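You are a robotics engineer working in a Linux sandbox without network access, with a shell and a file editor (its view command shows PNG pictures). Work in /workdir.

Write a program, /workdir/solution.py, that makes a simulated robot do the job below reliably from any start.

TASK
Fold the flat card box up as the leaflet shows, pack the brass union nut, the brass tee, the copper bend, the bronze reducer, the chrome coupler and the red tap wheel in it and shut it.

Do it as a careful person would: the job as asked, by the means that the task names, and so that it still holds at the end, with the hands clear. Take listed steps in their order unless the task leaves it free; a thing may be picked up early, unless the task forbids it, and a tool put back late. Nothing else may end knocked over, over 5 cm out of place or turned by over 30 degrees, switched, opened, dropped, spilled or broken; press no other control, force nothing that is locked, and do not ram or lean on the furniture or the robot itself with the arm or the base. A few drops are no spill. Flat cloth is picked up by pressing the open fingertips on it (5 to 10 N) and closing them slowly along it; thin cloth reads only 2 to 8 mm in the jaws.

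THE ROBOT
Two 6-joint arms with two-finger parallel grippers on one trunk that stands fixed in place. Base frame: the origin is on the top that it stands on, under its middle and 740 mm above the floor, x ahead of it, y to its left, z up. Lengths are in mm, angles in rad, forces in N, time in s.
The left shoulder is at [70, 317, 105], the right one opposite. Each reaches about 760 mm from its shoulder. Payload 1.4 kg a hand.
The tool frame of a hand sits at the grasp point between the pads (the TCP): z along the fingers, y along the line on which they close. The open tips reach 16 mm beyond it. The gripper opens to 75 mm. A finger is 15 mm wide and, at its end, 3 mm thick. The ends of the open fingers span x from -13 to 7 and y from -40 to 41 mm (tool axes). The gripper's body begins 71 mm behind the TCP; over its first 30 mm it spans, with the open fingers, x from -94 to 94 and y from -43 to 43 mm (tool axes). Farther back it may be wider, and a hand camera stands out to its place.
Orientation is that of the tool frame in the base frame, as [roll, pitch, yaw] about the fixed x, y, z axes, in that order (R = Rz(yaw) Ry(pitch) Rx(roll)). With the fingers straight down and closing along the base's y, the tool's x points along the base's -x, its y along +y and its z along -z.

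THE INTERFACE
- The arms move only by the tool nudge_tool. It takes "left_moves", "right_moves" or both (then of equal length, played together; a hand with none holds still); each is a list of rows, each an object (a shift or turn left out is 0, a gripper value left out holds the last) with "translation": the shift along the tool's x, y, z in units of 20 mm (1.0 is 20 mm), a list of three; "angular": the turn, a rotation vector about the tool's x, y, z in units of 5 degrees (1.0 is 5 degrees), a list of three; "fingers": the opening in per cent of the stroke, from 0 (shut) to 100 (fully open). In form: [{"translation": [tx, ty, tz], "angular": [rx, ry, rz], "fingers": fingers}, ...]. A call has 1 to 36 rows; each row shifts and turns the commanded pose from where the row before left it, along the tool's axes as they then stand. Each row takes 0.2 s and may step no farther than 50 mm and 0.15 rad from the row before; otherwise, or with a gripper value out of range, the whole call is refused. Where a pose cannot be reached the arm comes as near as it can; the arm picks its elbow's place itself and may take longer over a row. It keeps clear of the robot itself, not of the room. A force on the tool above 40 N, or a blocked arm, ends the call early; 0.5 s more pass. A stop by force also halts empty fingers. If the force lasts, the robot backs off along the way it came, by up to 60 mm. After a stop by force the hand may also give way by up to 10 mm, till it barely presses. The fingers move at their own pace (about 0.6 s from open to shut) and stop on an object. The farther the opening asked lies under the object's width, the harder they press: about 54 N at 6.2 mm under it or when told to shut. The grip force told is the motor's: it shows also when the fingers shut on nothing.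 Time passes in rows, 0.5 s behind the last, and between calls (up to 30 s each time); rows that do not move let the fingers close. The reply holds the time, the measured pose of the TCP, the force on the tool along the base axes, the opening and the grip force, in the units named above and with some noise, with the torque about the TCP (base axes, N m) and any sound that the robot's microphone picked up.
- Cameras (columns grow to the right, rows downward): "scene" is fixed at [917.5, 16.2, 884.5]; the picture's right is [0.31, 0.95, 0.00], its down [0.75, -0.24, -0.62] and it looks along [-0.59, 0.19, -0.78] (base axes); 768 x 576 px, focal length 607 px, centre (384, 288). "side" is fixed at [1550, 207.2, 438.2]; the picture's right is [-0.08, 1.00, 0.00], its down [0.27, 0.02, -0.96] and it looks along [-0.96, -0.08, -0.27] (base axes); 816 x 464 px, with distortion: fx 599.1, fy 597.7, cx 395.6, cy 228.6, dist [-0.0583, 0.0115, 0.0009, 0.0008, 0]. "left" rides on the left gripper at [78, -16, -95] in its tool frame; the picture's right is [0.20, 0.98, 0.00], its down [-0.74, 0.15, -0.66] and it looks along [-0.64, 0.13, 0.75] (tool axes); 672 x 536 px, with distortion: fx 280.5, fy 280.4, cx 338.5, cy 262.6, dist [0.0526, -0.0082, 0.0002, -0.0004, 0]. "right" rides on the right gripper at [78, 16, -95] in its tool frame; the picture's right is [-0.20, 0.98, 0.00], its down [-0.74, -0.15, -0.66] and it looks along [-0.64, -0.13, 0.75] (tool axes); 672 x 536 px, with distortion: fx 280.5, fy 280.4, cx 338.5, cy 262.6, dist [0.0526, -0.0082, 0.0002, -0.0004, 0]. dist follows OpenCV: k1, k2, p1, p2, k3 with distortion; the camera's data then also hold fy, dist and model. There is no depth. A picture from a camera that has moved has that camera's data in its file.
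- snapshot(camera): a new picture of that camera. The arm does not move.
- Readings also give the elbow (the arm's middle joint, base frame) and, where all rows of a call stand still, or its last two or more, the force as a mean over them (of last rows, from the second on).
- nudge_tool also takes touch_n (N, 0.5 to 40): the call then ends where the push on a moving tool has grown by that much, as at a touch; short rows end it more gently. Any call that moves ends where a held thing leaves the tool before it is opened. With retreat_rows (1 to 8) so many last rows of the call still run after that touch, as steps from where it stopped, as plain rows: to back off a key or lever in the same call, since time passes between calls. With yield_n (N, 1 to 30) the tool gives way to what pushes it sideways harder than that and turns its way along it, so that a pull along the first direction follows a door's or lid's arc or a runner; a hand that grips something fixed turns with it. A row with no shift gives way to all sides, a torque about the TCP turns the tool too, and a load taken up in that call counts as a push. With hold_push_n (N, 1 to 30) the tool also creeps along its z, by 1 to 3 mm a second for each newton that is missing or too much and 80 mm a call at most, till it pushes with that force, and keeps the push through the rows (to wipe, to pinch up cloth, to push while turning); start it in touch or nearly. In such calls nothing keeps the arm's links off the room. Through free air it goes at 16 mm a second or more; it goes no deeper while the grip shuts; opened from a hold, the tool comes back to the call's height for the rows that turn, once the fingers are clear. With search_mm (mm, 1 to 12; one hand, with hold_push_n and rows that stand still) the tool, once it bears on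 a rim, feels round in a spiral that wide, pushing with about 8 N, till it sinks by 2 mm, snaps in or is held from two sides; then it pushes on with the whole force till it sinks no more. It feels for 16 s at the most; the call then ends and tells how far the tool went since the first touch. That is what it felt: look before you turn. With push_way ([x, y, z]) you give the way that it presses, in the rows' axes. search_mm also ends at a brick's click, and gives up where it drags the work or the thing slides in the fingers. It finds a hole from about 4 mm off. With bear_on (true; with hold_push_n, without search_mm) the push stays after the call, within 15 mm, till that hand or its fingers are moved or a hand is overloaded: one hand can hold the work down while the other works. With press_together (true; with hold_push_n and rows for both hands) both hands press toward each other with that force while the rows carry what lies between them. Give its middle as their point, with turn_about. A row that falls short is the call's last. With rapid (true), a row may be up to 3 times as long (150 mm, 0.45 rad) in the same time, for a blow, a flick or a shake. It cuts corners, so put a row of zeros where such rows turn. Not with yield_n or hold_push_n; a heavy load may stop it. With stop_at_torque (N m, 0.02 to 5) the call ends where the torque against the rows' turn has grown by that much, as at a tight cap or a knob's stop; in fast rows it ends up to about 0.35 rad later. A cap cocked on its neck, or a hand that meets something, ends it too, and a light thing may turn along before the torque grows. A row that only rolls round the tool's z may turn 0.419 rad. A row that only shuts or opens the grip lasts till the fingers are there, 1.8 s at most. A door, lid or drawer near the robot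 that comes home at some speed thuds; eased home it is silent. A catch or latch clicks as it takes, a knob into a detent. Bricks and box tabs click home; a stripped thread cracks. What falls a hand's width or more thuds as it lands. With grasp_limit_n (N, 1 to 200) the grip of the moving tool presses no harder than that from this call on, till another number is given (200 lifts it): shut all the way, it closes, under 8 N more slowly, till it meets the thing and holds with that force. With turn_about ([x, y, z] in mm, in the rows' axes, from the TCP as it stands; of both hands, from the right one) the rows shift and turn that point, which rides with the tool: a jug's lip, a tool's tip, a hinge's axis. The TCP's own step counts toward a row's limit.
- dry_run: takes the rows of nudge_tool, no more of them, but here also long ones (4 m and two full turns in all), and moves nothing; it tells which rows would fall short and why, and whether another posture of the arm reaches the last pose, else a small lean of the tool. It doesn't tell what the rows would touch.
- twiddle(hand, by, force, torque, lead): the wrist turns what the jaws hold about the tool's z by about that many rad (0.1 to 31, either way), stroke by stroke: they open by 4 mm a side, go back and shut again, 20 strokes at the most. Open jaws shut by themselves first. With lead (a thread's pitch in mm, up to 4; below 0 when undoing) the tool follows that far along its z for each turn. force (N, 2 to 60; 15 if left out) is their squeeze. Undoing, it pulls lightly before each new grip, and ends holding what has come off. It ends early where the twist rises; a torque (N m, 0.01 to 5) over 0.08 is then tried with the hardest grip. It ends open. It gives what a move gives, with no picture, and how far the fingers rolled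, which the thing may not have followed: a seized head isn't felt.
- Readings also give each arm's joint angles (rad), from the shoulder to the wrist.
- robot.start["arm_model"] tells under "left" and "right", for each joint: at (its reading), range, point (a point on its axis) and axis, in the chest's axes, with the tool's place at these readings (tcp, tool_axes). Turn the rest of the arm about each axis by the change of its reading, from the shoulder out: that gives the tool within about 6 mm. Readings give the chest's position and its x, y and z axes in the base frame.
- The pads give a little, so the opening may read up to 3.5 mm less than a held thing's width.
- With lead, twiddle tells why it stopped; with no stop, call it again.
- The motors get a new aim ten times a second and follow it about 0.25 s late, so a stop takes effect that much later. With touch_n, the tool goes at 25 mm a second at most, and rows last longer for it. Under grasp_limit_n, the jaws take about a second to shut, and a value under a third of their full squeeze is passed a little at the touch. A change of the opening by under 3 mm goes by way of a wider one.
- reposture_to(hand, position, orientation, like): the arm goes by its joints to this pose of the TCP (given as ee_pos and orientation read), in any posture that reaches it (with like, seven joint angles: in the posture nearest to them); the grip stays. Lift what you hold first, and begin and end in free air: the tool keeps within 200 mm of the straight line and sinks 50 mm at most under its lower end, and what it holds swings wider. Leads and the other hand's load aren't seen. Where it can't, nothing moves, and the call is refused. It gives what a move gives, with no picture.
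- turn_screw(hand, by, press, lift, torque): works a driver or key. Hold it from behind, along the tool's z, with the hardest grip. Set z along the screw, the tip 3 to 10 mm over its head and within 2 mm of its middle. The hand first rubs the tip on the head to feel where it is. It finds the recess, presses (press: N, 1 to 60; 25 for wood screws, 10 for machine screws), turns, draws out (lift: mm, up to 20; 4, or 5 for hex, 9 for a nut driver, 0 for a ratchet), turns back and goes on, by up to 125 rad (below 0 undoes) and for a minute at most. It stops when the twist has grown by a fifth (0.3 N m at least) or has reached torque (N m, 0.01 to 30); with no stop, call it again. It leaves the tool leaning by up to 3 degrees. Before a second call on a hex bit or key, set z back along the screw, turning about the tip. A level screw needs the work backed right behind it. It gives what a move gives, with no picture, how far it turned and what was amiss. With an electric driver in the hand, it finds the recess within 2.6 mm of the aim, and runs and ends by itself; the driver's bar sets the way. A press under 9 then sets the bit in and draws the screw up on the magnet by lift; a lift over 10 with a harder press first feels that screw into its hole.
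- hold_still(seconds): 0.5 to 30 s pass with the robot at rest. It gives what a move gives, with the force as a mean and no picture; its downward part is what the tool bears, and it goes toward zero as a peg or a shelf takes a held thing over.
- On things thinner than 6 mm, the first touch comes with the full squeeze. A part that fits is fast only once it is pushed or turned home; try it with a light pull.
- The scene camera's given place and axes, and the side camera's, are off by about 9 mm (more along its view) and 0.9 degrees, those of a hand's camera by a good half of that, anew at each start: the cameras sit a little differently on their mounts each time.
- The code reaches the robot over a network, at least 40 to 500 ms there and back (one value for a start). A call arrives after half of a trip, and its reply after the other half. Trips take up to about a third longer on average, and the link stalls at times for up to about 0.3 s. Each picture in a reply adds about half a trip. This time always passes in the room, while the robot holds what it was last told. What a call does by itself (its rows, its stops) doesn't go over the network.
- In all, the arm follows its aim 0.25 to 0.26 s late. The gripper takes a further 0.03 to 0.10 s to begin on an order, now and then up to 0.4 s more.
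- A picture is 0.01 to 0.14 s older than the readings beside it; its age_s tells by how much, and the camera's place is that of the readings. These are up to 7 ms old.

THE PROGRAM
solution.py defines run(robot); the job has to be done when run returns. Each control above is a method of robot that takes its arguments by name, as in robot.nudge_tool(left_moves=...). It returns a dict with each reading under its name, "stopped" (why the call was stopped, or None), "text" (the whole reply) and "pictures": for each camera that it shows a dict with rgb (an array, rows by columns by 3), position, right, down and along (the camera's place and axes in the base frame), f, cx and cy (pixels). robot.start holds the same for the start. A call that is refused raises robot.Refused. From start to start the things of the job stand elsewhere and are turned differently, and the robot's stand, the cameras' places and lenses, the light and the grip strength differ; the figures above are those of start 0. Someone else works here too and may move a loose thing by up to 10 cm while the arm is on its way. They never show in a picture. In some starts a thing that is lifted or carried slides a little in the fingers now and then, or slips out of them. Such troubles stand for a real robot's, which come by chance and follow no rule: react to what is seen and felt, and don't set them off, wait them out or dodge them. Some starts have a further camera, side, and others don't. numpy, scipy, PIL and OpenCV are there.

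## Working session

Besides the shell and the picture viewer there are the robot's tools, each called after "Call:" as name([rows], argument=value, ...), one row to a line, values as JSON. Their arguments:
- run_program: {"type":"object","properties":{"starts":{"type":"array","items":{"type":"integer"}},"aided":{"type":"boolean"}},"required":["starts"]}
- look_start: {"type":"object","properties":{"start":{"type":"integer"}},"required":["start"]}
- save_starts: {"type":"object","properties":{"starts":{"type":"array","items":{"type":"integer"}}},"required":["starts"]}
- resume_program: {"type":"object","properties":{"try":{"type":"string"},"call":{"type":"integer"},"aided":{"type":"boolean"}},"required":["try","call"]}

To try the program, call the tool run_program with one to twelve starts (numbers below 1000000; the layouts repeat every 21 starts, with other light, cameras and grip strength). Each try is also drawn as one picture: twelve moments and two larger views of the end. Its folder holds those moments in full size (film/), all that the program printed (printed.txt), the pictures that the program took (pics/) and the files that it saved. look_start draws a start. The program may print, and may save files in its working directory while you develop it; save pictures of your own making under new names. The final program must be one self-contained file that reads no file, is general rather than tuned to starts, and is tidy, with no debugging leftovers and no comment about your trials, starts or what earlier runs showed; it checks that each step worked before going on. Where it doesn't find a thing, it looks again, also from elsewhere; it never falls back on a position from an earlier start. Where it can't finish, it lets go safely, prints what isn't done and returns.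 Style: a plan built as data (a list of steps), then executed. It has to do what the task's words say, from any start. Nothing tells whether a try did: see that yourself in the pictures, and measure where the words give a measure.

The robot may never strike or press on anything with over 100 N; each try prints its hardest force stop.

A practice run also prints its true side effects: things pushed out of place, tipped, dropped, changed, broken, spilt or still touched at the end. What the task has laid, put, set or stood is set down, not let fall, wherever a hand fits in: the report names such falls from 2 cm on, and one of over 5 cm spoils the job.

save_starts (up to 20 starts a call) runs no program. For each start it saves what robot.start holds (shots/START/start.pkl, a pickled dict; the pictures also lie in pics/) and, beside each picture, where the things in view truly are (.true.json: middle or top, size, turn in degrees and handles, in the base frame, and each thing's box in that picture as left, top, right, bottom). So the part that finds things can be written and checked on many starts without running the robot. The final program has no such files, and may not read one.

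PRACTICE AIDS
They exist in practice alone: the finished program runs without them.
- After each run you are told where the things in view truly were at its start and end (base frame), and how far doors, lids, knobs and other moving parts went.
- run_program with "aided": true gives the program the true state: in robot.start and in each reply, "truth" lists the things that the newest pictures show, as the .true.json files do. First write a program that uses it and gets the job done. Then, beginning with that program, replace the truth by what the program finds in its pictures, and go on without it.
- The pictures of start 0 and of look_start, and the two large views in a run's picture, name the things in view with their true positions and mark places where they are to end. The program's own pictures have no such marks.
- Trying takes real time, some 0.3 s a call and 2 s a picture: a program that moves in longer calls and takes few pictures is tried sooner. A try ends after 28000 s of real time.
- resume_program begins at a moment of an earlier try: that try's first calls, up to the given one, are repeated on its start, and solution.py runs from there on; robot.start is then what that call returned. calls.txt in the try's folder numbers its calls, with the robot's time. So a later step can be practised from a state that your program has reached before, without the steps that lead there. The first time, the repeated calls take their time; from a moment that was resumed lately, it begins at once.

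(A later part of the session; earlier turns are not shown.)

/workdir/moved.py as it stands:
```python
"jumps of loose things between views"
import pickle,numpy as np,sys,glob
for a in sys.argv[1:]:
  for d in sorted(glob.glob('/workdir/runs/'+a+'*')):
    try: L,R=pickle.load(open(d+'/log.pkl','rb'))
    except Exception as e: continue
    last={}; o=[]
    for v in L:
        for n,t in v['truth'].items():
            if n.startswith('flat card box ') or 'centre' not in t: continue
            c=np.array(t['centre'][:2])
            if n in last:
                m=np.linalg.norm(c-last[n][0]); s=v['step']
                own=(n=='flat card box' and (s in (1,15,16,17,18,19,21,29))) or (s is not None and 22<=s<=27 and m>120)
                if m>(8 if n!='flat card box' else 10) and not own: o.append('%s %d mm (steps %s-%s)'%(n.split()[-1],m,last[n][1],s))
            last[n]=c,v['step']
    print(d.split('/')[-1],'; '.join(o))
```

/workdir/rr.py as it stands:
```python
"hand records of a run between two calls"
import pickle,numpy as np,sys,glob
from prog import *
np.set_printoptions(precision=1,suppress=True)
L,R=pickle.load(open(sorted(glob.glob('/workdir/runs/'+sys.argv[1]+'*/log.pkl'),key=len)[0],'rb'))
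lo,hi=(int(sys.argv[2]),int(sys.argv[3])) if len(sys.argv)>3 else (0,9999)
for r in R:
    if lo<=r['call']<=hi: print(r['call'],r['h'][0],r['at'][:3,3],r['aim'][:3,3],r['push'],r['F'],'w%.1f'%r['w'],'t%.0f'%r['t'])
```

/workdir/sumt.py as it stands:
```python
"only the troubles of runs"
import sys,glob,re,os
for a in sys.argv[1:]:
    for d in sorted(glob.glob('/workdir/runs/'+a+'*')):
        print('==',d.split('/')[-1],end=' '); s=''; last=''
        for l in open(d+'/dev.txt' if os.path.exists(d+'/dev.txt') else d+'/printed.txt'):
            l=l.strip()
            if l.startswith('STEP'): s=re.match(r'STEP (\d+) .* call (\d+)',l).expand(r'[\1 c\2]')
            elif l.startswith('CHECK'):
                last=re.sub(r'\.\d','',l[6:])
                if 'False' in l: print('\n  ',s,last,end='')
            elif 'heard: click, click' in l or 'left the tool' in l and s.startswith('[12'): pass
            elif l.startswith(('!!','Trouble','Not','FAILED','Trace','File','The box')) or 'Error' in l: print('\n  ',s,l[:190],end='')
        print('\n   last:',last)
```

```bash
cd /workdir; python3 sumt.py 088 | cut -c1-230; python3 moved.py 088_start3042 | cut -c1-900
```

```text
== 088_start2021 
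   [22 c344] Trouble in the step 'pack the brass union nut': the brass union nut is not between the jaws.
   last: True bw 89/87 lid 92/95 f 88/84
== 088_start2024 
   [4 c114] Trouble in the step 'raise the right side': the left hand is stuck.
   [4 c114] False rs 0/0
   last: True bw 89/87 lid 92/95 f 88/82
== 088_start2026 
   [17 c293] !! 298 left hand out of reach, approached as far as the arm can: row 25 (row 25: the arm would meet the robot's body; short by 4.0 mm and 0.07 rad)
   [17 c293] Trouble in the step 'fold in the left wing': an arm could not reach its pose.
   [17 c293] !! 302 left hand out of reach, approached as far as the arm can: row 1 (row 1: the arm would meet the robot's body; short by 8.0 mm and 0.087 rad)
   [17 c293] False bw 34/None lw 2/0
   last: True bw 89/88 lid 92/94 f 88/85
== 088_start3038 
   last: True bw 89/88 lid 92/94 f 88/84
== 088_start3042 
   [22 c345] Trouble in the step 'pack the brass union nut': the brass union nut is not between the jaws.
   [22 c345] Trouble in the step 'pack the brass union nut': the brass union nut is not between the jaws.
   [22 c345] Trouble in the step 'pack the brass union nut': the brass union nut is not between the jaws.
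   [22 c345] Trouble in the step 'pack the brass union nut': the brass union nut is not between the jaws.
   [22 c345] FAILED the step 'pack the brass union nut' does not work
   last: True bw 28/None
== 088_start3050 
   [13 c237] !! 244 stopped in row 5 (right hand): the held thing left the tool; the commanded pose is now the measured one
   last: True bw 89/87 lid 92/95 f 88/84
== 088_start3052 
   last: True bw 89/87 lid 92/95 f 88/84
== 088_start3054 
   [12 c220] False fw 42/None wt 52/None
   [12 c220] Not yet done: fold the wall's top over.
   [12 c220] False fw 40/None wt 52/None
   [12 c220] Not yet done: fold the wall's top over.
   last: True bw 89/88 lid 92/94 f 88/83
== 088_start3084 
   last: True bw 89/88 lid 92/94 f 88/83
088_start3042 nut 25 mm (steps 22-22); tee 10 mm (steps 22-22); nut 10 mm (steps 22-22); nut 17 mm (steps 22-22); tee 11 mm (steps 22-22); bend 13 mm (steps 22-22); reducer 17 mm (steps 22-22); coupler 14 mm (steps 22-22); wheel 13 mm (steps 22-22); tray 15 mm (steps 22-22); nut 17 mm (steps 22-22); tee 20 mm (steps 22-22); bend 109 mm (steps 22-22); reducer 67 mm (steps 22-22); coupler 94 mm (steps 22-22); wheel 100 mm (steps 22-22)
```

```bash
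cd /workdir; grep -n -A75 "STEP 21" runs/088_start3042/dev.txt | cut -c1-200
```

```text
180:STEP 21 raise the lid again call 333 t 648 real 1110 mem 308
181-   view 65 l true (-65.1 53.8 1.0) iw=9
182-   view 66 r true (-65.8 54.5 1.0) iw=9
183-     find_box (-61.5 54.7 1.1) q0.26 0.1s
184-     find_box (-61.2 54.8 1.0) q0.25 0.4s
185-   view 67 l true (-62.3 53.8 -0.0) iw=
186-   view 68 s true (-62.3 53.8 -0.0) iw=
187-     find_box (-54.2 55.7 0.6) q0.23 0.1s
188-     find_box (-54.3 55.6 0.6) q0.23 0.5s
189-     find_angle back wall 28 q0.45 0.6s
190-  CHECK True bw 28/None
191-STEP 22 pack the brass union nut call 345 t 672 real 1154 mem 308
192-   view 69 s true (-62.3 53.8 -0.0) f=5
193-     find_fittings nut 0.83 e(10 -7), tee 0.84 e(9 -7 3), bend 0.80 e(9 -5 3), reducer 0.71 e(8 -7), coupler 0.69 e(8 -6 -3), wheel 0.75 e(6 -7) 0.9s
194-     grasp_for brass union nut way 60 w34 head -30 pitch 20 at [360.2  21.6] 0.4s
195-   view 70 l true (-62.3 53.8 -0.0) rs=
196-     find_fittings nut 0.74 e(2 -7), tee 0.84 e(4 -7 -3), bend 0.89 e(4 -5 -9) 0.5s
197-     grasp_for brass union nut way 60 w34 head -30 pitch 20 at [358.7  14.1] 0.5s
198-Trouble in the step 'pack the brass union nut': the brass union nut is not between the jaws.
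199-   view 71 l true (-62.3 53.8 -0.0) rbe
200-     find_box (-59.6 54.5 0.1) q0.27 0.1s
201-     find_box (-59.8 52.6 -0.7) q0.28 0.1s
202-     find_fittings  0.5s
203-   view 72 l true (-62.3 53.8 -0.0) wt=
204-     find_box (-59.1 60.0 -0.6) q0.35 0.0s
205-     find_fittings  0.5s
206-   view 73 s true (-62.3 53.8 -0.0) wt=
207-     find_fittings nut 0.76 e(10 -6), tee 0.71 e(7 -9 -1), bend 0.81 e(9 -7 3), reducer 0.71 e(8 -7), coupler 0.70 e(8 -6 -3), wheel 0.77 e(6 -7) 0.8s
208-     grasp_for brass union nut way 45 w34 head -44 pitch 20 at [388.1  32. ] 0.5s
209-   view 74 l true (-62.3 53.8 -0.0) rs=
210-     find_fittings nut 0.74 e(3 -6), tee 0.71 e(3 -7 -1), bend 0.90 e(6 -4 -3) 0.5s
211-     grasp_for brass union nut way 45 w34 head -44 pitch 20 at [386.6  26. ] 0.5s
212-Trouble in the step 'pack the brass union nut': the brass union nut is not between the jaws.
213-   view 75 l true (-62.3 53.8 -0.0) rbe
214-     find_box (-59.1 54.0 0.9) q0.26 0.1s
215-     find_box (-56.5 54.4 0.8) q0.26 0.1s
216-     find_fittings  0.5s
217-   view 76 l true (-62.3 53.8 -0.0) wt=
218-     find_box (-58.6 60.0 -0.6) q0.35 0.0s
219-     find_box (-58.5 56.7 -0.4) q0.34 0.1s
220-     find_fittings  0.5s
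221-   view 77 s true (-62.3 53.8 -0.0) wt=
222-     find_fittings nut 0.76 e(11 -7), tee 0.74 e(8 -9 0), bend 0.81 e(9 -7 3), reducer 0.73 e(9 -8), coupler 0.70 e(7 -6 3), wheel 0.77 e(6 -7) 0.8s
223-     grasp_for brass union nut way 30 w34 head -59 pitch 20 at [400.   33.9] 0.5s
224-   view 78 l true (-62.3 53.8 -0.0) rs=
225-     find_fittings nut 0.74 e(1 -6), tee 0.73 e(3 -5 0) 0.5s
226-     grasp_for brass union nut way 30 w34 head -59 pitch 25 at [397.4  24.3] 0.5s
227-Trouble in the step 'pack the brass union nut': the brass union nut is not between the jaws.
228-   view 79 l true (-62.3 53.8 -0.0) rbe
229-     find_box (-59.7 54.5 0.3) q0.26 0.1s
230-     find_box (-59.6 54.8 0.1) q0.27 0.1s
231-     find_fittings  0.5s
232-   view 80 l true (-62.3 53.8 -0.0) wt=
233-     find_box (-59.7 61.0 -0.6) q0.37 0.0s
234-     find_fittings  0.4s
235-   view 81 s true (-62.3 53.8 -0.0) wt=
236-     find_fittings nut 0.82 e(10 -8), tee 0.83 e(7 -9 -0), bend 0.82 e(10 -7 1), reducer 0.72 e(8 -8), coupler 0.67 e(7 -6 -5), wheel 0.79 e(6 -7) 0.8s
237-     grasp_for brass union nut way 15 w34 head -74 pitch 25 at [418.2  26.6] 0.6s
238-   view 82 l true (-62.3 53.8 -0.0) rs=
239-     find_fittings nut 0.72 e(2 -7), tee 0.64 e(2 -6 -0), reducer 0.73 e(1 -3) 0.5s
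240-     grasp_for brass union nut way 15 w34 head -74 pitch 25 at [415.2  19.1] 0.6s
241-Trouble in the step 'pack the brass union nut': the brass union nut is not between the jaws.
242-   view 83 l true (-62.3 53.8 -0.0) rbe
243-     find_box (-60.2 56.0 -0.4) q0.24 0.1s
244-     find_box (-60.1 55.3 0.1) q0.24 0.1s
245-     find_fittings  0.5s
246-   view 84 l true (-62.3 53.8 -0.0) wt=
247-     find_box (-58.7 57.5 -0.1) q0.35 0.0s
248-     find_box (-58.7 57.8 0.1) q0.35 0.1s
249-     find_fittings  0.5s
250-FAILED the step 'pack the brass union nut' does not work
251-END 23 call 396 t 764 real 1274 mem 613
```

View /workdir/runs/088_start3042/film.png

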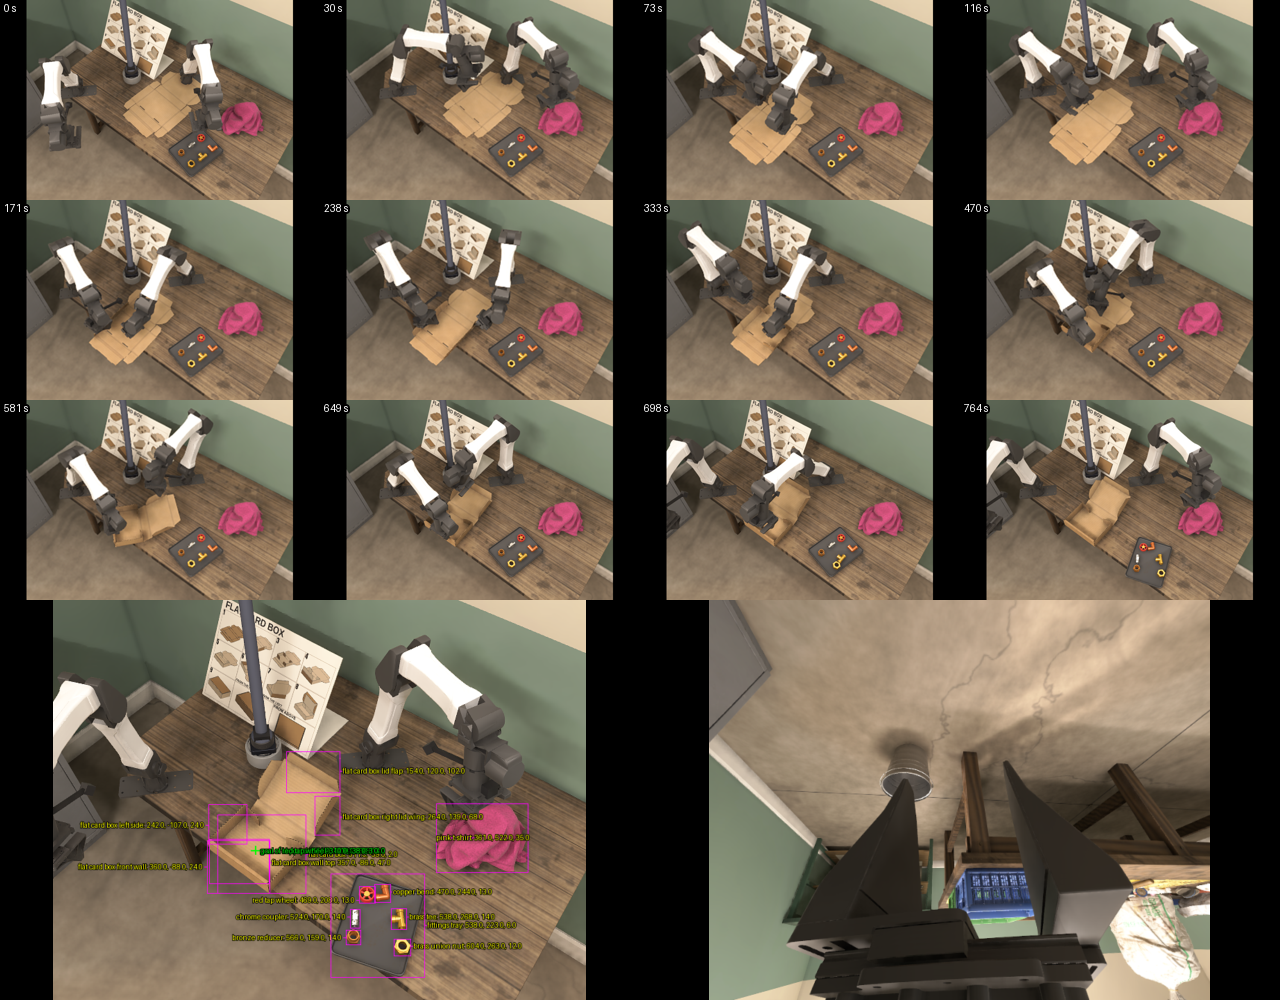

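```bash
cd /workdir && python3 rr.py 088_start3042 345 396; cat src/k_pack.py
```

```text
346 r [-22.1 -65.5  10.9] [-22.9 -65.8  11.9] [0. 0. 0.] [-1.8 -0.6 -0.2] w31.7 t675
347 r [-22.1 -67.4  83. ] [-22.9 -65.9  81.9] [0. 0. 0.] [-0.2 -0.4 -1.3] w31.7 t677
348 r [-244.9 -314.6  167.9] [-243.  -316.7  169.9] [0. 0. 0.] [ 0.1 -2.8  1.1] w31.7 t680
350 l [355.9  49.5  73.4] [346.9  29.3  79.7] [0. 0. 0.] [-3.3  3.8 -1.3] w50.2 t684
352 l [367.9  33.5  24.1] [358.7  14.1   7.4] [0. 0. 0.] [-0.2 -0.9 13. ] w50.0 t688
353 l [373.1  24.4  24. ] [358.7  14.1   7.4] [0. 0. 0.] [-0.8  1.8  5.6] w0.0 t689
354 l [384.1  36.3  25.2] [373.1  24.4  23.9] [0. 0. 0.] [ 2.2 -4.9  2.9] w0.0 t690
355 l [366.6  47.5  94. ] [357.2  33.6  99.9] [0. 0. 0.] [-2.3  3.2 -1.6] w0.0 t692
356 l [12.5 26.  91.1] [-0.  25.  94.9] [0. 0. 0.] [-0.8 -3.1  0.6] w61.6 t695
358 l [ 36.1 -36.1 100.3] [ 20.  -35.   99.8] [0. 0. 0.] [ 0.4  4.5 -1.5] w61.6 t697
361 l [388.7  61.4  73.2] [377.1  42.7  79.7] [0. 0. 0.] [-0.9 -0.4  1.4] w49.6 t702
363 l [392.6  46.5  22.2] [386.6  25.9   7.4] [0. 0. 0.] [ 0.6  0.3 11.5] w49.5 t706
364 l [392.8  34.5  23.3] [386.6  25.9   7.4] [0. 0. 0.] [ 0.4 -0.3  9. ] w0.0 t708
365 l [400.4  50.8  19.4] [392.8  34.5  23.2] [0. 0. 0.] [ 2.5 -1.5 -0.1] w0.0 t709
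366 l [390.3  62.7  93.4] [380.4  47.2  99.9] [0. 0. 0.] [-2.7  3.8 -1.7] w0.0 t711
367 l [11.3 27.  91. ] [-0.  25.  94.9] [0. 0. 0.] [-0.3 -4.   1.6] w62.0 t714
369 l [ 36.4 -35.8  99.3] [ 20.  -35.   99.8] [0. 0. 0.] [-0.6  5.7 -1.8] w62.0 t716
372 l [404.   67.1  73.2] [392.1  47.   79.6] [0. 0. 0.] [ 3.4 -3.3  1.1] w50.0 t721
374 l [407.7  42.6  22.6] [397.4  24.2   7.4] [0. 0. 0.] [-0.3  1.5  8.7] w50.0 t725
375 l [406.3  31.9  22.9] [397.4  24.2   7.4] [0. 0. 0.] [-2.1  2.1  5.2] w0.0 t726
376 l [414.5  49.8  16.6] [406.3  31.8  22.8] [0. 0. 0.] [ 2.2 -0.9  0.2] w0.0 t727
377 l [406.7  68.   89.6] [395.   51.2  99.9] [0. 0. 0.] [-3.4  1.9 -1.3] w0.0 t730
378 l [11.  25.4 91.9] [-0.  25.  94.9] [0. 0. 0.] [-0.1 -1.7  0.3] w62.4 t733
380 l [ 37.5 -35.5 100.5] [ 20.  -35.   99.8] [0. 0. 0.] [-0.2  5.4 -2.5] w62.4 t735
383 l [423.7  65.2  69.3] [413.   44.9  78.1] [0. 0. 0.] [-1.   0.1 -0.3] w50.4 t741
385 l [420.7  37.    6.6] [415.2  19.    7.4] [0. 0. 0.] [1.5 1.  5.1] w50.4 t744
386 l [429.3  31.    8.7] [415.2  19.    7.4] [0. 0. 0.] [1.4 0.2 3.6] w2.1 t746
387 l [437.6  41.9   8. ] [429.2  30.9   8.6] [0. 0. 0.] [ 2.7 -4.4  2.3] w18.1 t747
388 l [434.9  69.6  94. ] [422.4  51.2  99.9] [0. 0. 0.] [-3.   3.4 -1.3] w18.1 t749
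389 l [12.3 25.2 90.7] [-0.  25.  94.9] [0. 0. 0.] [-0.5 -0.5 -0.5] w62.4 t753
391 l [ 37.8 -37.5 101.2] [ 20.  -35.   99.8] [0. 0. 0.] [-0.4 -1.7  1.9] w62.4 t755
393 l [ 53.5 -40.2 100.2] [ 36.1 -39.3 101. ] [0. 0. 0.] [0.9 1.2 1.4] w75.0 t758
394 l [ 54.  -30.1 152.5] [ 36.8 -30.  160.1] [0. 0. 0.] [ 0.3  2.6 -2.4] w75.0 t759
395 l [362.7 304.8 168.2] [360.3 289.7 169.9] [0. 0. 0.] [ 0.9 -1.3  1.9] w60.0 t763
396 r [-237.5 -319.2  169.3] [-237.  -318.4  169.9] [0. 0. 0.] [-0.6  2.1 -1.3] w59.7 t764
# ---------------------------------------------------------------- packing

SLOTS = [(-52, 24), (0, 24), (52, 24), (-52, -24), (0, -24), (52, -24), (-26, -30), (26, -30)]
OVER_THE_BOX = [pose([0, 25, 95], upright(-90, 10)), pose([20, -35, 100], upright(-90, 5))]
BESIDE_THE_BOX = pose([155, 5, 66], upright(-60, 20))
LEAST_BEND = 0.8            # a straighter elbow is slow to settle
SEARCH_SPOTS = [(280, 150), (130, 110), (420, 170), (280, 60), (200, 260)]      # in the table frame


def note_fittings(rig, view, frame, half):
    """Note where the fittings lie that a view shows about a frame; a known place is only refined."""
    eye, poses = apply(inv(rig.box), view.pose[:3, 3]), panel_poses(rig.angles)

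    def free(points):
        return (apply(inv(rig.table), points)[:, 1] > 5) & ~behind_card(apply(inv(rig.box), points), eye, poses)

    for name, (place, _) in find_fittings(view, frame, half, free).items():
        if norm((rig.fittings.get(name, place) - place)[:2, 3]) < 30:
            rig.fittings[name] = place


def in_the_box(rig, name):
    return name in rig.fittings and (abs((inv(rig.box) @ rig.fittings[name])[:2, 3]) < [90, 62]).all()


def look_into_box(rig, lookout):
    rig.travel("left", lookout, 62)
    view = rig.view("left")
    locate(rig, [view])
    note_fittings(rig, view, rig.box, (96, 66))


def search_for(rig, name):
    """Look for a fitting from afar, then in the box, then over the table from close by."""
    note_fittings(rig, rig.view("scene"), rig.table @ shift(190, 185), (350, 185))
    if name not in rig.fittings:
        look_into_box(rig, OVER_THE_BOX[0])
    for spot in SEARCH_SPOTS:
        if name in rig.fittings:
            return
        frame = rig.table @ shift(*spot)
        target = (inv(rig.box) @ frame)[:3, 3]
        rig.travel("left", looking_at(target, upright(bearing_from(rig, "left", target) + 15, 15), 110), 62)
        note_fittings(rig, rig.view("left"), frame, (150, 150))
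    if name not in rig.fittings:
        raise Failed(f"the {name} is not to be seen")


def hovering(tip, share=1.0):
    return shift(z=30 * share) @ tip @ shift(z=-45 * share)


def grasp_for(rig, name):
    """The best grasp of a fitting that the left hand reaches: its direction, the pose and the width."""
    arm, place = rig.arms["left"], inv(rig.box) @ rig.fittings[name]
    others = [[*T[:2, 3], MID_HEIGHT, 19] for other, T in rig.fittings.items() if other != name]
    reach, present = bearing_from(rig, "left", place[:3, 3]), bearing(rig.aim("left")[:3, 1]) - 90
    grasps = []
    for way, width, x, y in FITTINGS[name].grasps:
        heading = reach + wrap(yaw_of(place) + way + 90 - reach, 180)
        for pitch in range(15, 60, 5):
            tip = pose(apply(place, [x, y, MID_HEIGHT]), upright(heading, pitch)) @ shift(4, 0, 6)
            tip[2, 3] = 7.5
            joints, misses = zip(*(arm.solve(rig.box @ T) for T in (tip, hovering(tip))))
            if max(misses) < 1.5 and min(q[2] for q in joints) > LEAST_BEND:
                room = gap(arm.balls(joints[0], width + 16), np.array(others)) if others else 9
                cost = pitch + 0.2 * abs(heading - reach - 15) + 0.1 * abs(wrap(heading - present)) + 0.3 * width
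                cost += 4 * max(-room, 0) + 0.05 * rig.crowding("left", joints[:1], width + 16)
                grasps.append((cost + 30 * rig.missed.count((name, way)), way, tip, width))
                break
    if not grasps:
        raise Failed(f"the {name} is out of reach")
    return min(grasps, key=itemgetter(0))[1:]


def pick_up(rig, name):
    """Hover over a fitting till it shows where it is expected, then take it; False if it lies in the box."""
    for _ in range(6):
        if name not in rig.fittings:
            search_for(rig, name)
        if in_the_box(rig, name):
            return False
        way, expected, width = grasp_for(rig, name)
        rig.travel("left", hovering(expected), width + 16)
        note_fittings(rig, rig.view("left"), rig.fittings.pop(name), (135, 135))
        if name not in rig.fittings:
            rig.missed.append((name, way))
            continue
        way, tip, width = grasp_for(rig, name)
        if strides(tip, expected, 15, 0.3) < 1:
            break
    else:
        raise Failed(f"the {name} does not stay in one place")
    rig.move(step=14, grip={"left": width + 16}, left=[hovering(tip, 0.4), tip])
    rig.grip("left", 0)
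    del rig.fittings[name]
    if abs(rig.width("left") - width + 1) > 7:
        rig.missed.append((name, way))
        raise Failed(f"the {name} is not between the jaws")
    rig.carrying = rig.box @ tip
    rig.move(step=15, left=shift(z=40) @ tip)
    return True


def free_slots(rig):
    """The poses for setting a fitting down in the box, those with room first."""
    taken = np.array([(inv(rig.box) @ T)[:2, 3] for T in rig.fittings.values()] + [(999, 999)])
    slots = sorted(SLOTS, key=lambda slot: -min(norm(taken - slot, axis=1).min(), 34))
    return [pose([*slot, 5.5], upright(-90, 17)) for slot in slots]


def pack(rig, name):
    if rig.holder:
        let_go_of_card(rig)
        park(rig, "right", 32)
    if rig.carrying is None and not pick_up(rig, name):
        return
    width = rig.width("left")
    rig.move(step=35, angle=0.12, left=BESIDE_THE_BOX)
    keep_track(rig, ["left", "scene"])
    for slot in free_slots(rig):
        rig.move(step=35, angle=0.12, left=shift(z=61) @ slot)
        keep_track(rig, ["left"])
        if rig.width("left") < width / 2:
            raise Failed(f"the {name} has slipped out of the jaws")
        rig.move(step=14, left=[shift(z=55) @ slot, shift(z=14) @ slot, (slot, -UP)])
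        if rig.at("left")[2, 3] < 15:
            break
        rig.move(step=20, left=shift(z=61) @ slot)
    else:
        raise Failed(f"there is no room for the {name}")
    rig.carrying = None
    rig.grip("left", rig.width("left") + 9)
    rig.move(step=20, left=shift(z=62) @ slot)
    rig.fittings[name] = rig.box @ slot


def packed(rig, names):
    """Whether these fittings show in the box."""
    if rig.carrying is not None:
        return False
    rig.fittings = {name: place for name, place in rig.fittings.items() if name not in names}
    for lookout in OVER_THE_BOX:
        look_into_box(rig, lookout)
        if all(in_the_box(rig, name) for name in names):
            return True
    return False


def pack_the_rest(rig):
    for name in FITTINGS:
        if not in_the_box(rig, name):
            pack(rig, name)
```

```bash
cd /workdir && grep -n -i "nut" runs/088_start3042/dev.txt | head -40; cat src/x_recover.py src/y_plan.py
```

```text
191:STEP 22 pack the brass union nut call 345 t 672 real 1154 mem 308
193:     find_fittings nut 0.83 e(10 -7), tee 0.84 e(9 -7 3), bend 0.80 e(9 -5 3), reducer 0.71 e(8 -7), coupler 0.69 e(8 -6 -3), wheel 0.75 e(6 -7) 0.9s
194:     grasp_for brass union nut way 60 w34 head -30 pitch 20 at [360.2  21.6] 0.4s
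196:     find_fittings nut 0.74 e(2 -7), tee 0.84 e(4 -7 -3), bend 0.89 e(4 -5 -9) 0.5s
197:     grasp_for brass union nut way 60 w34 head -30 pitch 20 at [358.7  14.1] 0.5s
198:Trouble in the step 'pack the brass union nut': the brass union nut is not between the jaws.
207:     find_fittings nut 0.76 e(10 -6), tee 0.71 e(7 -9 -1), bend 0.81 e(9 -7 3), reducer 0.71 e(8 -7), coupler 0.70 e(8 -6 -3), wheel 0.77 e(6 -7) 0.8s
208:     grasp_for brass union nut way 45 w34 head -44 pitch 20 at [388.1  32. ] 0.5s
210:     find_fittings nut 0.74 e(3 -6), tee 0.71 e(3 -7 -1), bend 0.90 e(6 -4 -3) 0.5s
211:     grasp_for brass union nut way 45 w34 head -44 pitch 20 at [386.6  26. ] 0.5s
212:Trouble in the step 'pack the brass union nut': the brass union nut is not between the jaws.
222:     find_fittings nut 0.76 e(11 -7), tee 0.74 e(8 -9 0), bend 0.81 e(9 -7 3), reducer 0.73 e(9 -8), coupler 0.70 e(7 -6 3), wheel 0.77 e(6 -7) 0.8s
223:     grasp_for brass union nut way 30 w34 head -59 pitch 20 at [400.   33.9] 0.5s
225:     find_fittings nut 0.74 e(1 -6), tee 0.73 e(3 -5 0) 0.5s
226:     grasp_for brass union nut way 30 w34 head -59 pitch 25 at [397.4  24.3] 0.5s
227:Trouble in the step 'pack the brass union nut': the brass union nut is not between the jaws.
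236:     find_fittings nut 0.82 e(10 -8), tee 0.83 e(7 -9 -0), bend 0.82 e(10 -7 1), reducer 0.72 e(8 -8), coupler 0.67 e(7 -6 -5), wheel 0.79 e(6 -7) 0.8s
237:     grasp_for brass union nut way 15 w34 head -74 pitch 25 at [418.2  26.6] 0.6s
239:     find_fittings nut 0.72 e(2 -7), tee 0.64 e(2 -6 -0), reducer 0.73 e(1 -3) 0.5s
240:     grasp_for brass union nut way 15 w34 head -74 pitch 25 at [415.2  19.1] 0.6s
241:Trouble in the step 'pack the brass union nut': the brass union nut is not between the jaws.
250:FAILED the step 'pack the brass union nut' does not work
# ---------------------------------------------------------------- getting out of trouble

def back_off(rig):
    """Let go of the card and draw both hands out of the work; a fitting stays in the hand."""
    if rig.width("left") < 12:
        rig.carrying = None
    for hand in HANDS:
        tip, width = rig.at(hand), rig.width(hand)
        with suppress(Failed):
            if hand == "left" and rig.carrying is not None:
                rig.move(left=shift(z=max(70 - tip[2, 3], 0)) @ tip)
            elif tip[2, 3] < 150:
                rig.move(grip={hand: min(width + 16, 75) if width > 1 else 0}, squeeze=FULL_SQUEEZE, **{hand: tip})
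                out = tip @ shift(z=-50)
                rig.move(step=15, **{hand: [out, shift(z=max(100 - out[2, 3], 10)) @ out]})
    rig.holder, rig.pinching = None, False


def let_go(rig):
    """Put a fitting back that is still in the hand, and take the hands away."""
    back_off(rig)
    with suppress(Failed):
        if rig.carrying is not None:
            place = inv(rig.box) @ rig.carrying
            rig.move(left=[shift(z=60) @ place, shift(z=12) @ place, place])
            rig.carrying = None
            back_off(rig)
        clear_hands(rig)


def clear_hands(rig):
    for hand in HANDS:
        park(rig, hand, 60)


def hands_clear(rig):
    card = np.pad(apply(rig.box, card_points(rig.angles)), [(0, 0), (0, 1)])
    return all(gap(rig.balls(hand), card) > 20 for hand in HANDS)
# ---------------------------------------------------------------- the plan

Step = namedtuple("Step", "text action check")


def doing(function, *arguments):
    return lambda rig: function(rig, *arguments)


def showing(places, creases):
    return doing(creases_stand, places, creases)


def side_steps(side):
    places = [side + " flank", side + " corner", "scene"]
    return [Step(f"raise the {side} side", doing(raise_side, side), showing(places, {side + " side": (68, 79, 110)}))]


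def ear_steps(side):
    places = [side + " flank", side + " corner", "scene"]
    return [
        Step(f"fold in the {side} back ear", doing(fold_ear, side, 1),
             showing(places, {side + " side": (50, 68, 110), side + " back ear": (86, 98, 130)})),
        Step(f"fold in the {side} front ear", doing(fold_ear, side, -1),
             showing(places, {side + " side": (50, 68, 110), side + " front ear": (60, 80, 110)})),
        Step(f"set the {side} side upright", doing(straighten_side, side), showing(places, {side + " side": (70, 80, 110)})),
    ]


FRONT = ["left corner", "left flank", "scene"]
LID = ["left, scene", "by the lid", "right corner"]
PLAN = [
    Step("find the box", find_blank, measured),
    Step("slide it to the table's edge", bring_to_edge, at_edge),
    Step("measure the arms against it", measure_arms, measured),
    *side_steps("left"), *side_steps("right"), *ear_steps("right"), *ear_steps("left"),
    Step("raise the front wall", raise_front, showing(FRONT, {"front wall": (33, 48, 75)})),
    Step("fold the wall's top over", crease_wall_top, showing(FRONT, {"front wall": (20, 42, 75), "wall top": (38, 52, 90)})),
    Step("fold the inner wall down", fold_inner_wall, inner_wall_down),
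    Step("press its tabs into the slots", seat_tabs, front_locked),
    Step("raise the back wall and the lid", doing(lift_lid, (112, 229), 94), showing(LID, {"back wall": (24, 39, 50)})),
    Step("fold in the right wing", doing(crease_wing, "right"), showing(LID, {"back wall": (16, 29, 42), "right wing": (60, 78, 130)})),
    Step("fold in the left wing", doing(crease_wing, "left"), showing(LID, {"back wall": (16, 28, 42), "left wing": (60, 78, 130)})),
    Step("fold in the flap", crease_flap, showing(LID, {"back wall": (0, 16, 40), "flap": (44, 58, 85)})),
    Step("set the right wing upright", doing(press_wing, "right"), showing(LID, {"back wall": (0, 7, 40), "right wing": (86, 93, 130)})),
    Step("set the left wing upright", doing(press_wing, "left"), showing(LID, {"back wall": (0, 6, 40), "left wing": (86, 93, 130)})),
    Step("raise the lid again", doing(lift_lid, (70, 243), 82), showing(LID, {"back wall": (18, 28, 44)})),
    *[Step(f"pack the {name}", doing(pack, name), doing(packed, [name])) for name in FITTINGS],
    Step("see that all six are in the box", pack_the_rest, doing(packed, FITTINGS)),
    Step("swing the lid over", swing_lid, doing(lid_shows, ["over", "sprung back", "ajar"])),
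    Step("tuck the flap in", tuck_flap, doing(lid_shows, ["tucked", "shut"])),
    Step("press the lid home", press_lid, doing(lid_shows, ["shut"])),
    Step("take the hands away", clear_hands, hands_clear),
]
TRIES = 4


def carry_out(rig, step):
    """Do a step till its check passes."""
    for _ in range(TRIES):
        try:
            step.action(rig)
            if step.check(rig):
                return
            print(f"Not yet done: {step.text}.")
        except Failed as trouble:
            print(f"Trouble in the step '{step.text}': {trouble}.")
            back_off(rig)
            with suppress(Failed):
                if step.check(rig):
                    return
    raise GiveUp(f"the step '{step.text}' does not work")


def run(robot):
    rig = Rig(robot)
    for index, step in enumerate(PLAN):
        try:
            carry_out(rig, step)
        except GiveUp as reason:
            let_go(rig)
            print(f"Stopped, as {reason}. Not done:", "; ".join(left.text for left in PLAN[index:]) + ".")
            return
    print("The box is folded, packed and shut.")
```

```bash
cd /workdir && cat rr.py; cat src/e_rig.py; sed -n 185,250p runs/088_start3042/dev.txt
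```

```text
"hand records of a run between two calls"
import pickle,numpy as np,sys,glob
from prog import *
np.set_printoptions(precision=1,suppress=True)
L,R=pickle.load(open(sorted(glob.glob('/workdir/runs/'+sys.argv[1]+'*/log.pkl'),key=len)[0],'rb'))
lo,hi=(int(sys.argv[2]),int(sys.argv[3])) if len(sys.argv)>3 else (0,9999)
for r in R:
    if lo<=r['call']<=hi: print(r['call'],r['h'][0],r['at'][:3,3],r['aim'][:3,3],r['push'],r['F'],'w%.1f'%r['w'],'t%.0f'%r['t'])
# ---------------------------------------------------------------- moving

NO_PUSH = np.zeros(3)
FULL_SQUEEZE = 200
FARTHEST_BACK = -0.6        # a shoulder that leans back more swings the elbow out behind the robot
TRUNK = np.array([(0, 0, 15, 55), (0, 0, 45, 55), (0, 0, 90, 42)] + [(-0.4 * t, 0, 90 + t, 28) for t in range(30, 400, 30)])


def gap(balls, others):
    return (cdist(balls[:, :3], others[:, :3]) - balls[:, 3:] - others[:, 3]).min()


class Rig:
    """The two arms and what is known of the box. Poses and pushes are given in the box frame."""

    def __init__(self, robot):
        self.robot, self.reply, self.sounds = robot, robot.start, ""
        self.arms = {hand: Arm(hand, robot.start) for hand in HANDS}
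        self.scene = camera_pose(robot.start["pictures"]["scene"])
        self.box, self.table, self.angles = np.eye(4), None, {}
        self.sightings, self.placements, self.fittings, self.missed = [], [], {}, []
        self.holder, self.pinching = None, False
        self.carrying = None        # the pose in which the left hand took the fitting that it holds

    def joints(self, hand):
        return np.array(self.reply[hand + "_joint angles"])[JOINTS]

    def width(self, hand):
        return self.reply[hand + "_gripper_width"]

    def at(self, hand):
        return inv(self.box) @ self.arms[hand].tip(self.joints(hand))

    def aim(self, hand):
        return inv(self.box) @ self.arms[hand].tip(self.arms[hand].goal)

    def balls(self, hand):
        return self.arms[hand].balls(self.joints(hand), self.width(hand))

    def call(self, tool, **arguments):
        reply = getattr(self.robot, tool)(**arguments)
        self.sounds += " ".join(re.findall(r"heard:.*", reply["text"]))
        if tool != "snapshot":
            self.reply = reply
        return reply

    def wait(self, seconds):
        self.call("hold_still", seconds=seconds)

    def view(self, camera):
        balls = np.vstack([TRUNK] + [self.balls(hand)[:-1 if hand == camera else None] for hand in HANDS])
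        for _ in range(3):
            picture = self.call("snapshot", camera=camera)["pictures"][camera]
            if camera == "scene":
                return View(picture, self.scene, balls)
            arm = self.arms[camera]
            creep = inv(reading(self.reply, camera) @ TIP @ arm.mount) @ camera_pose(picture)
            view = View(picture, arm.tip(self.joints(camera)) @ arm.true_mount() @ creep, balls)
            if norm(creep[:3, 3]) < 2.5:
                break
            self.wait(0.5)
        return view

    def resync(self):
        """After a stop the commanded poses are not known; command each arm to where it is."""
        for hand, arm in self.arms.items():
            arm.told = reading(self.reply, hand)
            with suppress(self.robot.Refused):
                self.call("reposture_to", hand=hand, position=self.reply[hand + "_ee_pos"],
                          orientation=self.reply[hand + "_orientation"], like=self.reply[hand + "_joint angles"])

    def play(self, paths, widths, squeeze=None):
        """Run lists of (joints, push) together; a width is an opening or a pair (from, to)."""
        count, done = max(map(len, paths.values()), default=0), 0
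        for hand in paths:
            self.arms[hand].mind(self.joints(hand))
        while done < count:
            moves = {"grasp_limit_n": squeeze} if squeeze else {}
            for hand, path in paths.items():
                moves[hand + "_moves"] = rows = []
                for i in range(done, min(done + 36, count)):
                    rows.append(self.arms[hand].row(*path[min(i, len(path) - 1)]))
                    if hand in widths:
                        rows[-1]["fingers"] = float(np.interp(i + 1, [0, count], np.resize(widths[hand], 2))) / 0.75
            try:
                text, stop = itemgetter("text", "stopped")(self.call("nudge_tool", **moves))
            except self.robot.Refused as refusal:
                text = stop = str(refusal)
            if not stop and "out of reach" not in text:
                done += 36
                continue
            self.resync()
            if "left the tool" not in text or self.carrying is not None:
                for hand, arm in self.arms.items():
                    arm.goal, arm.push = self.joints(hand), NO_PUSH
                raise Failed(stop or "an arm could not reach its pose")
            self.play({hand: [(arm.goal, arm.push)] * 3 for hand, arm in self.arms.items() if hand not in paths}, {})
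            row = re.search(r"row (\d+)", text)
            done += (int(row[1]) if row else len(rows)) - 1
            count = max(count, done + 3)

    def move(self, step=30, angle=0.1, grip=None, squeeze=None, **ways):
        """Move hands together in straight lines, each through a list of poses or (pose, push)."""
        lines = {}
        for hand, way in ways.items():
            way = [p if isinstance(p, tuple) else (p, NO_PUSH) for p in (way if isinstance(way, list) else [way])]
            lines[hand] = [(self.box @ self.aim(hand), self.arms[hand].push)]
            lines[hand] += [(self.box @ T, self.box[:3, :3] @ push) for T, push in way]
        paths = {hand: [] for hand in ways}
        for k in range(1, max(map(len, lines.values()))):
            legs = {hand: (line[min(k, len(line)) - 1], line[min(k, len(line) - 1)]) for hand, line in lines.items()}
            n = max(math.ceil(strides(A, B, step, angle) + norm(g - f) / 3 - 1e-6) for (A, f), (B, g) in legs.values())
            for hand, ((A, f), (B, g)) in legs.items():
                for t in np.linspace(0, 1, max(n, 1) + 1)[1:]:
                    paths[hand].append((self.arms[hand].solve(blend(A, B, t))[0], f + (g - f) * t))
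        self.play(paths, grip or {}, squeeze)

    def follow(self, hand, stages, step, most):
        """Move through (pose, push) stages, and make up with so many newtons at most for what the hand lags."""
        arm, R, extra = self.arms[hand], self.box[:3, :3], np.zeros(3)
        for T, push in stages:
            self.move(step=step, **{hand: (T, push + extra)})
            lag = (T - self.at(hand))[:3, 3]
            if norm(lag) > 22:
                raise Failed(f"the {hand} hand is stuck")
            extra = extra + 0.7 * arm.force_for(arm.goal, R @ lag) @ R
            extra *= most / max(norm(extra), most)

    def grip(self, hand, width):
        self.play({hand: [(self.arms[hand].goal, self.arms[hand].push)]}, {hand: width})

    def robot_gap(self, hand, balls):
        """The least room between an arm's balls and the trunk, the other arm or its own upper arm."""
        own = np.vstack([[*self.arms[hand].foot + 40 * UP, 45], balls[:9] + [0, 0, 0, 5]])
        return min(gap(balls, TRUNK), gap(balls, self.balls(OTHER[hand])) - 15, gap(balls[19:], own))

    def crowding(self, hand, path, width):
        """How much a path of the joints crowds the robot, the box and the table; 0 if it is clear."""
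        card = np.pad(apply(self.box, card_points(self.angles)), [(0, 0), (0, 1)])
        total = 0
        for q in path:
            balls = self.arms[hand].balls(q, width)
            gaps = [self.robot_gap(hand, balls), gap(balls, card)]
            if self.table is not None:
                _, inland, height = apply(inv(self.table), balls[19:, :3]).T
                gaps.append((np.hypot(np.minimum(inland, 0), np.maximum(height, 0)) - balls[19:, 3]).min() - 10)
            gaps.append(20 + 250 * (q[1] - FARTHEST_BACK))
            total += sum(max(20 - room, 0) ** 2 for room in gaps)
        return total

    def travel(self, hand, goal, width):
        """Swing a hand by its joints to a pose, by the way that keeps clearest of everything."""
        arm = self.arms[hand]
        start, end = arm.tip(arm.goal), self.box @ goal
        routes = [[]] + [[shift(z=up) @ start, shift(z=max(start[2, 3] + up - end[2, 3], 30)) @ end] for up in (40, 90)]
        routes += [[shift(z=up) @ start] for up in (40, 90)] + [[shift(z=up) @ end] for up in (50, 110)]
        routes += [[start @ shift(z=-50), end @ shift(z=-50)]]
        routes += [[pose([*start[:2, 3], high], start[:3, :3]), pose([*end[:2, 3], high], end[:3, :3])]
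                   for high in (130, 180)]
        best = None
        for route in routes:
            path = [arm.goal]
            for T in route + [end]:
                path += arm.swing(path[-1], arm.solve(T)[0])
            crowding = self.crowding(hand, path[1:-1], max(width, self.width(hand)) if len(path) < 6 else width)
            if best is None or crowding + 15 * len(path) < best[0]:
                best = crowding + 15 * len(path), path
            if crowding < 20:
                break
        self.play({hand: [(q, NO_PUSH) for q in best[1][1:]]}, {hand: width})

    def lift_off(self, hand, height=60):
        """Ease a hand's push and take it straight up."""
        self.move(**{hand: [self.aim(hand), shift(z=height) @ self.aim(hand)]})
   view 67 l true (-62.3 53.8 -0.0) iw=
   view 68 s true (-62.3 53.8 -0.0) iw=
     find_box (-54.2 55.7 0.6) q0.23 0.1s
     find_box (-54.3 55.6 0.6) q0.23 0.5s
     find_angle back wall 28 q0.45 0.6s
  CHECK True bw 28/None
STEP 22 pack the brass union nut call 345 t 672 real 1154 mem 308
   view 69 s true (-62.3 53.8 -0.0) f=5
     find_fittings nut 0.83 e(10 -7), tee 0.84 e(9 -7 3), bend 0.80 e(9 -5 3), reducer 0.71 e(8 -7), coupler 0.69 e(8 -6 -3), wheel 0.75 e(6 -7) 0.9s
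     grasp_for brass union nut way 60 w34 head -30 pitch 20 at [360.2  21.6] 0.4s
   view 70 l true (-62.3 53.8 -0.0) rs=
     find_fittings nut 0.74 e(2 -7), tee 0.84 e(4 -7 -3), bend 0.89 e(4 -5 -9) 0.5s
     grasp_for brass union nut way 60 w34 head -30 pitch 20 at [358.7  14.1] 0.5s
Trouble in the step 'pack the brass union nut': the brass union nut is not between the jaws.
   view 71 l true (-62.3 53.8 -0.0) rbe
     find_box (-59.6 54.5 0.1) q0.27 0.1s
     find_box (-59.8 52.6 -0.7) q0.28 0.1s
     find_fittings  0.5s
   view 72 l true (-62.3 53.8 -0.0) wt=
     find_box (-59.1 60.0 -0.6) q0.35 0.0s
     find_fittings  0.5s
   view 73 s true (-62.3 53.8 -0.0) wt=
     find_fittings nut 0.76 e(10 -6), tee 0.71 e(7 -9 -1), bend 0.81 e(9 -7 3), reducer 0.71 e(8 -7), coupler 0.70 e(8 -6 -3), wheel 0.77 e(6 -7) 0.8s
     grasp_for brass union nut way 45 w34 head -44 pitch 20 at [388.1  32. ] 0.5s
   view 74 l true (-62.3 53.8 -0.0) rs=
     find_fittings nut 0.74 e(3 -6), tee 0.71 e(3 -7 -1), bend 0.90 e(6 -4 -3) 0.5s
     grasp_for brass union nut way 45 w34 head -44 pitch 20 at [386.6  26. ] 0.5s
Trouble in the step 'pack the brass union nut': the brass union nut is not between the jaws.
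   view 75 l true (-62.3 53.8 -0.0) rbe
     find_box (-59.1 54.0 0.9) q0.26 0.1s
     find_box (-56.5 54.4 0.8) q0.26 0.1s
     find_fittings  0.5s
   view 76 l true (-62.3 53.8 -0.0) wt=
     find_box (-58.6 60.0 -0.6) q0.35 0.0s
     find_box (-58.5 56.7 -0.4) q0.34 0.1s
     find_fittings  0.5s
   view 77 s true (-62.3 53.8 -0.0) wt=
     find_fittings nut 0.76 e(11 -7), tee 0.74 e(8 -9 0), bend 0.81 e(9 -7 3), reducer 0.73 e(9 -8), coupler 0.70 e(7 -6 3), wheel 0.77 e(6 -7) 0.8s
     grasp_for brass union nut way 30 w34 head -59 pitch 20 at [400.   33.9] 0.5s
   view 78 l true (-62.3 53.8 -0.0) rs=
     find_fittings nut 0.74 e(1 -6), tee 0.73 e(3 -5 0) 0.5s
     grasp_for brass union nut way 30 w34 head -59 pitch 25 at [397.4  24.3] 0.5s
Trouble in the step 'pack the brass union nut': the brass union nut is not between the jaws.
   view 79 l true (-62.3 53.8 -0.0) rbe
     find_box (-59.7 54.5 0.3) q0.26 0.1s
     find_box (-59.6 54.8 0.1) q0.27 0.1s
     find_fittings  0.5s
   view 80 l true (-62.3 53.8 -0.0) wt=
     find_box (-59.7 61.0 -0.6) q0.37 0.0s
     find_fittings  0.4s
   view 81 s true (-62.3 53.8 -0.0) wt=
     find_fittings nut 0.82 e(10 -8), tee 0.83 e(7 -9 -0), bend 0.82 e(10 -7 1), reducer 0.72 e(8 -8), coupler 0.67 e(7 -6 -5), wheel 0.79 e(6 -7) 0.8s
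     grasp_for brass union nut way 15 w34 head -74 pitch 25 at [418.2  26.6] 0.6s
   view 82 l true (-62.3 53.8 -0.0) rs=
     find_fittings nut 0.72 e(2 -7), tee 0.64 e(2 -6 -0), reducer 0.73 e(1 -3) 0.5s
     grasp_for brass union nut way 15 w34 head -74 pitch 25 at [415.2  19.1] 0.6s
Trouble in the step 'pack the brass union nut': the brass union nut is not between the jaws.
   view 83 l true (-62.3 53.8 -0.0) rbe
     find_box (-60.2 56.0 -0.4) q0.24 0.1s
     find_box (-60.1 55.3 0.1) q0.24 0.1s
     find_fittings  0.5s
   view 84 l true (-62.3 53.8 -0.0) wt=
     find_box (-58.7 57.5 -0.1) q0.35 0.0s
     find_box (-58.7 57.8 0.1) q0.35 0.1s
     find_fittings  0.5s
FAILED the step 'pack the brass union nut' does not work
```

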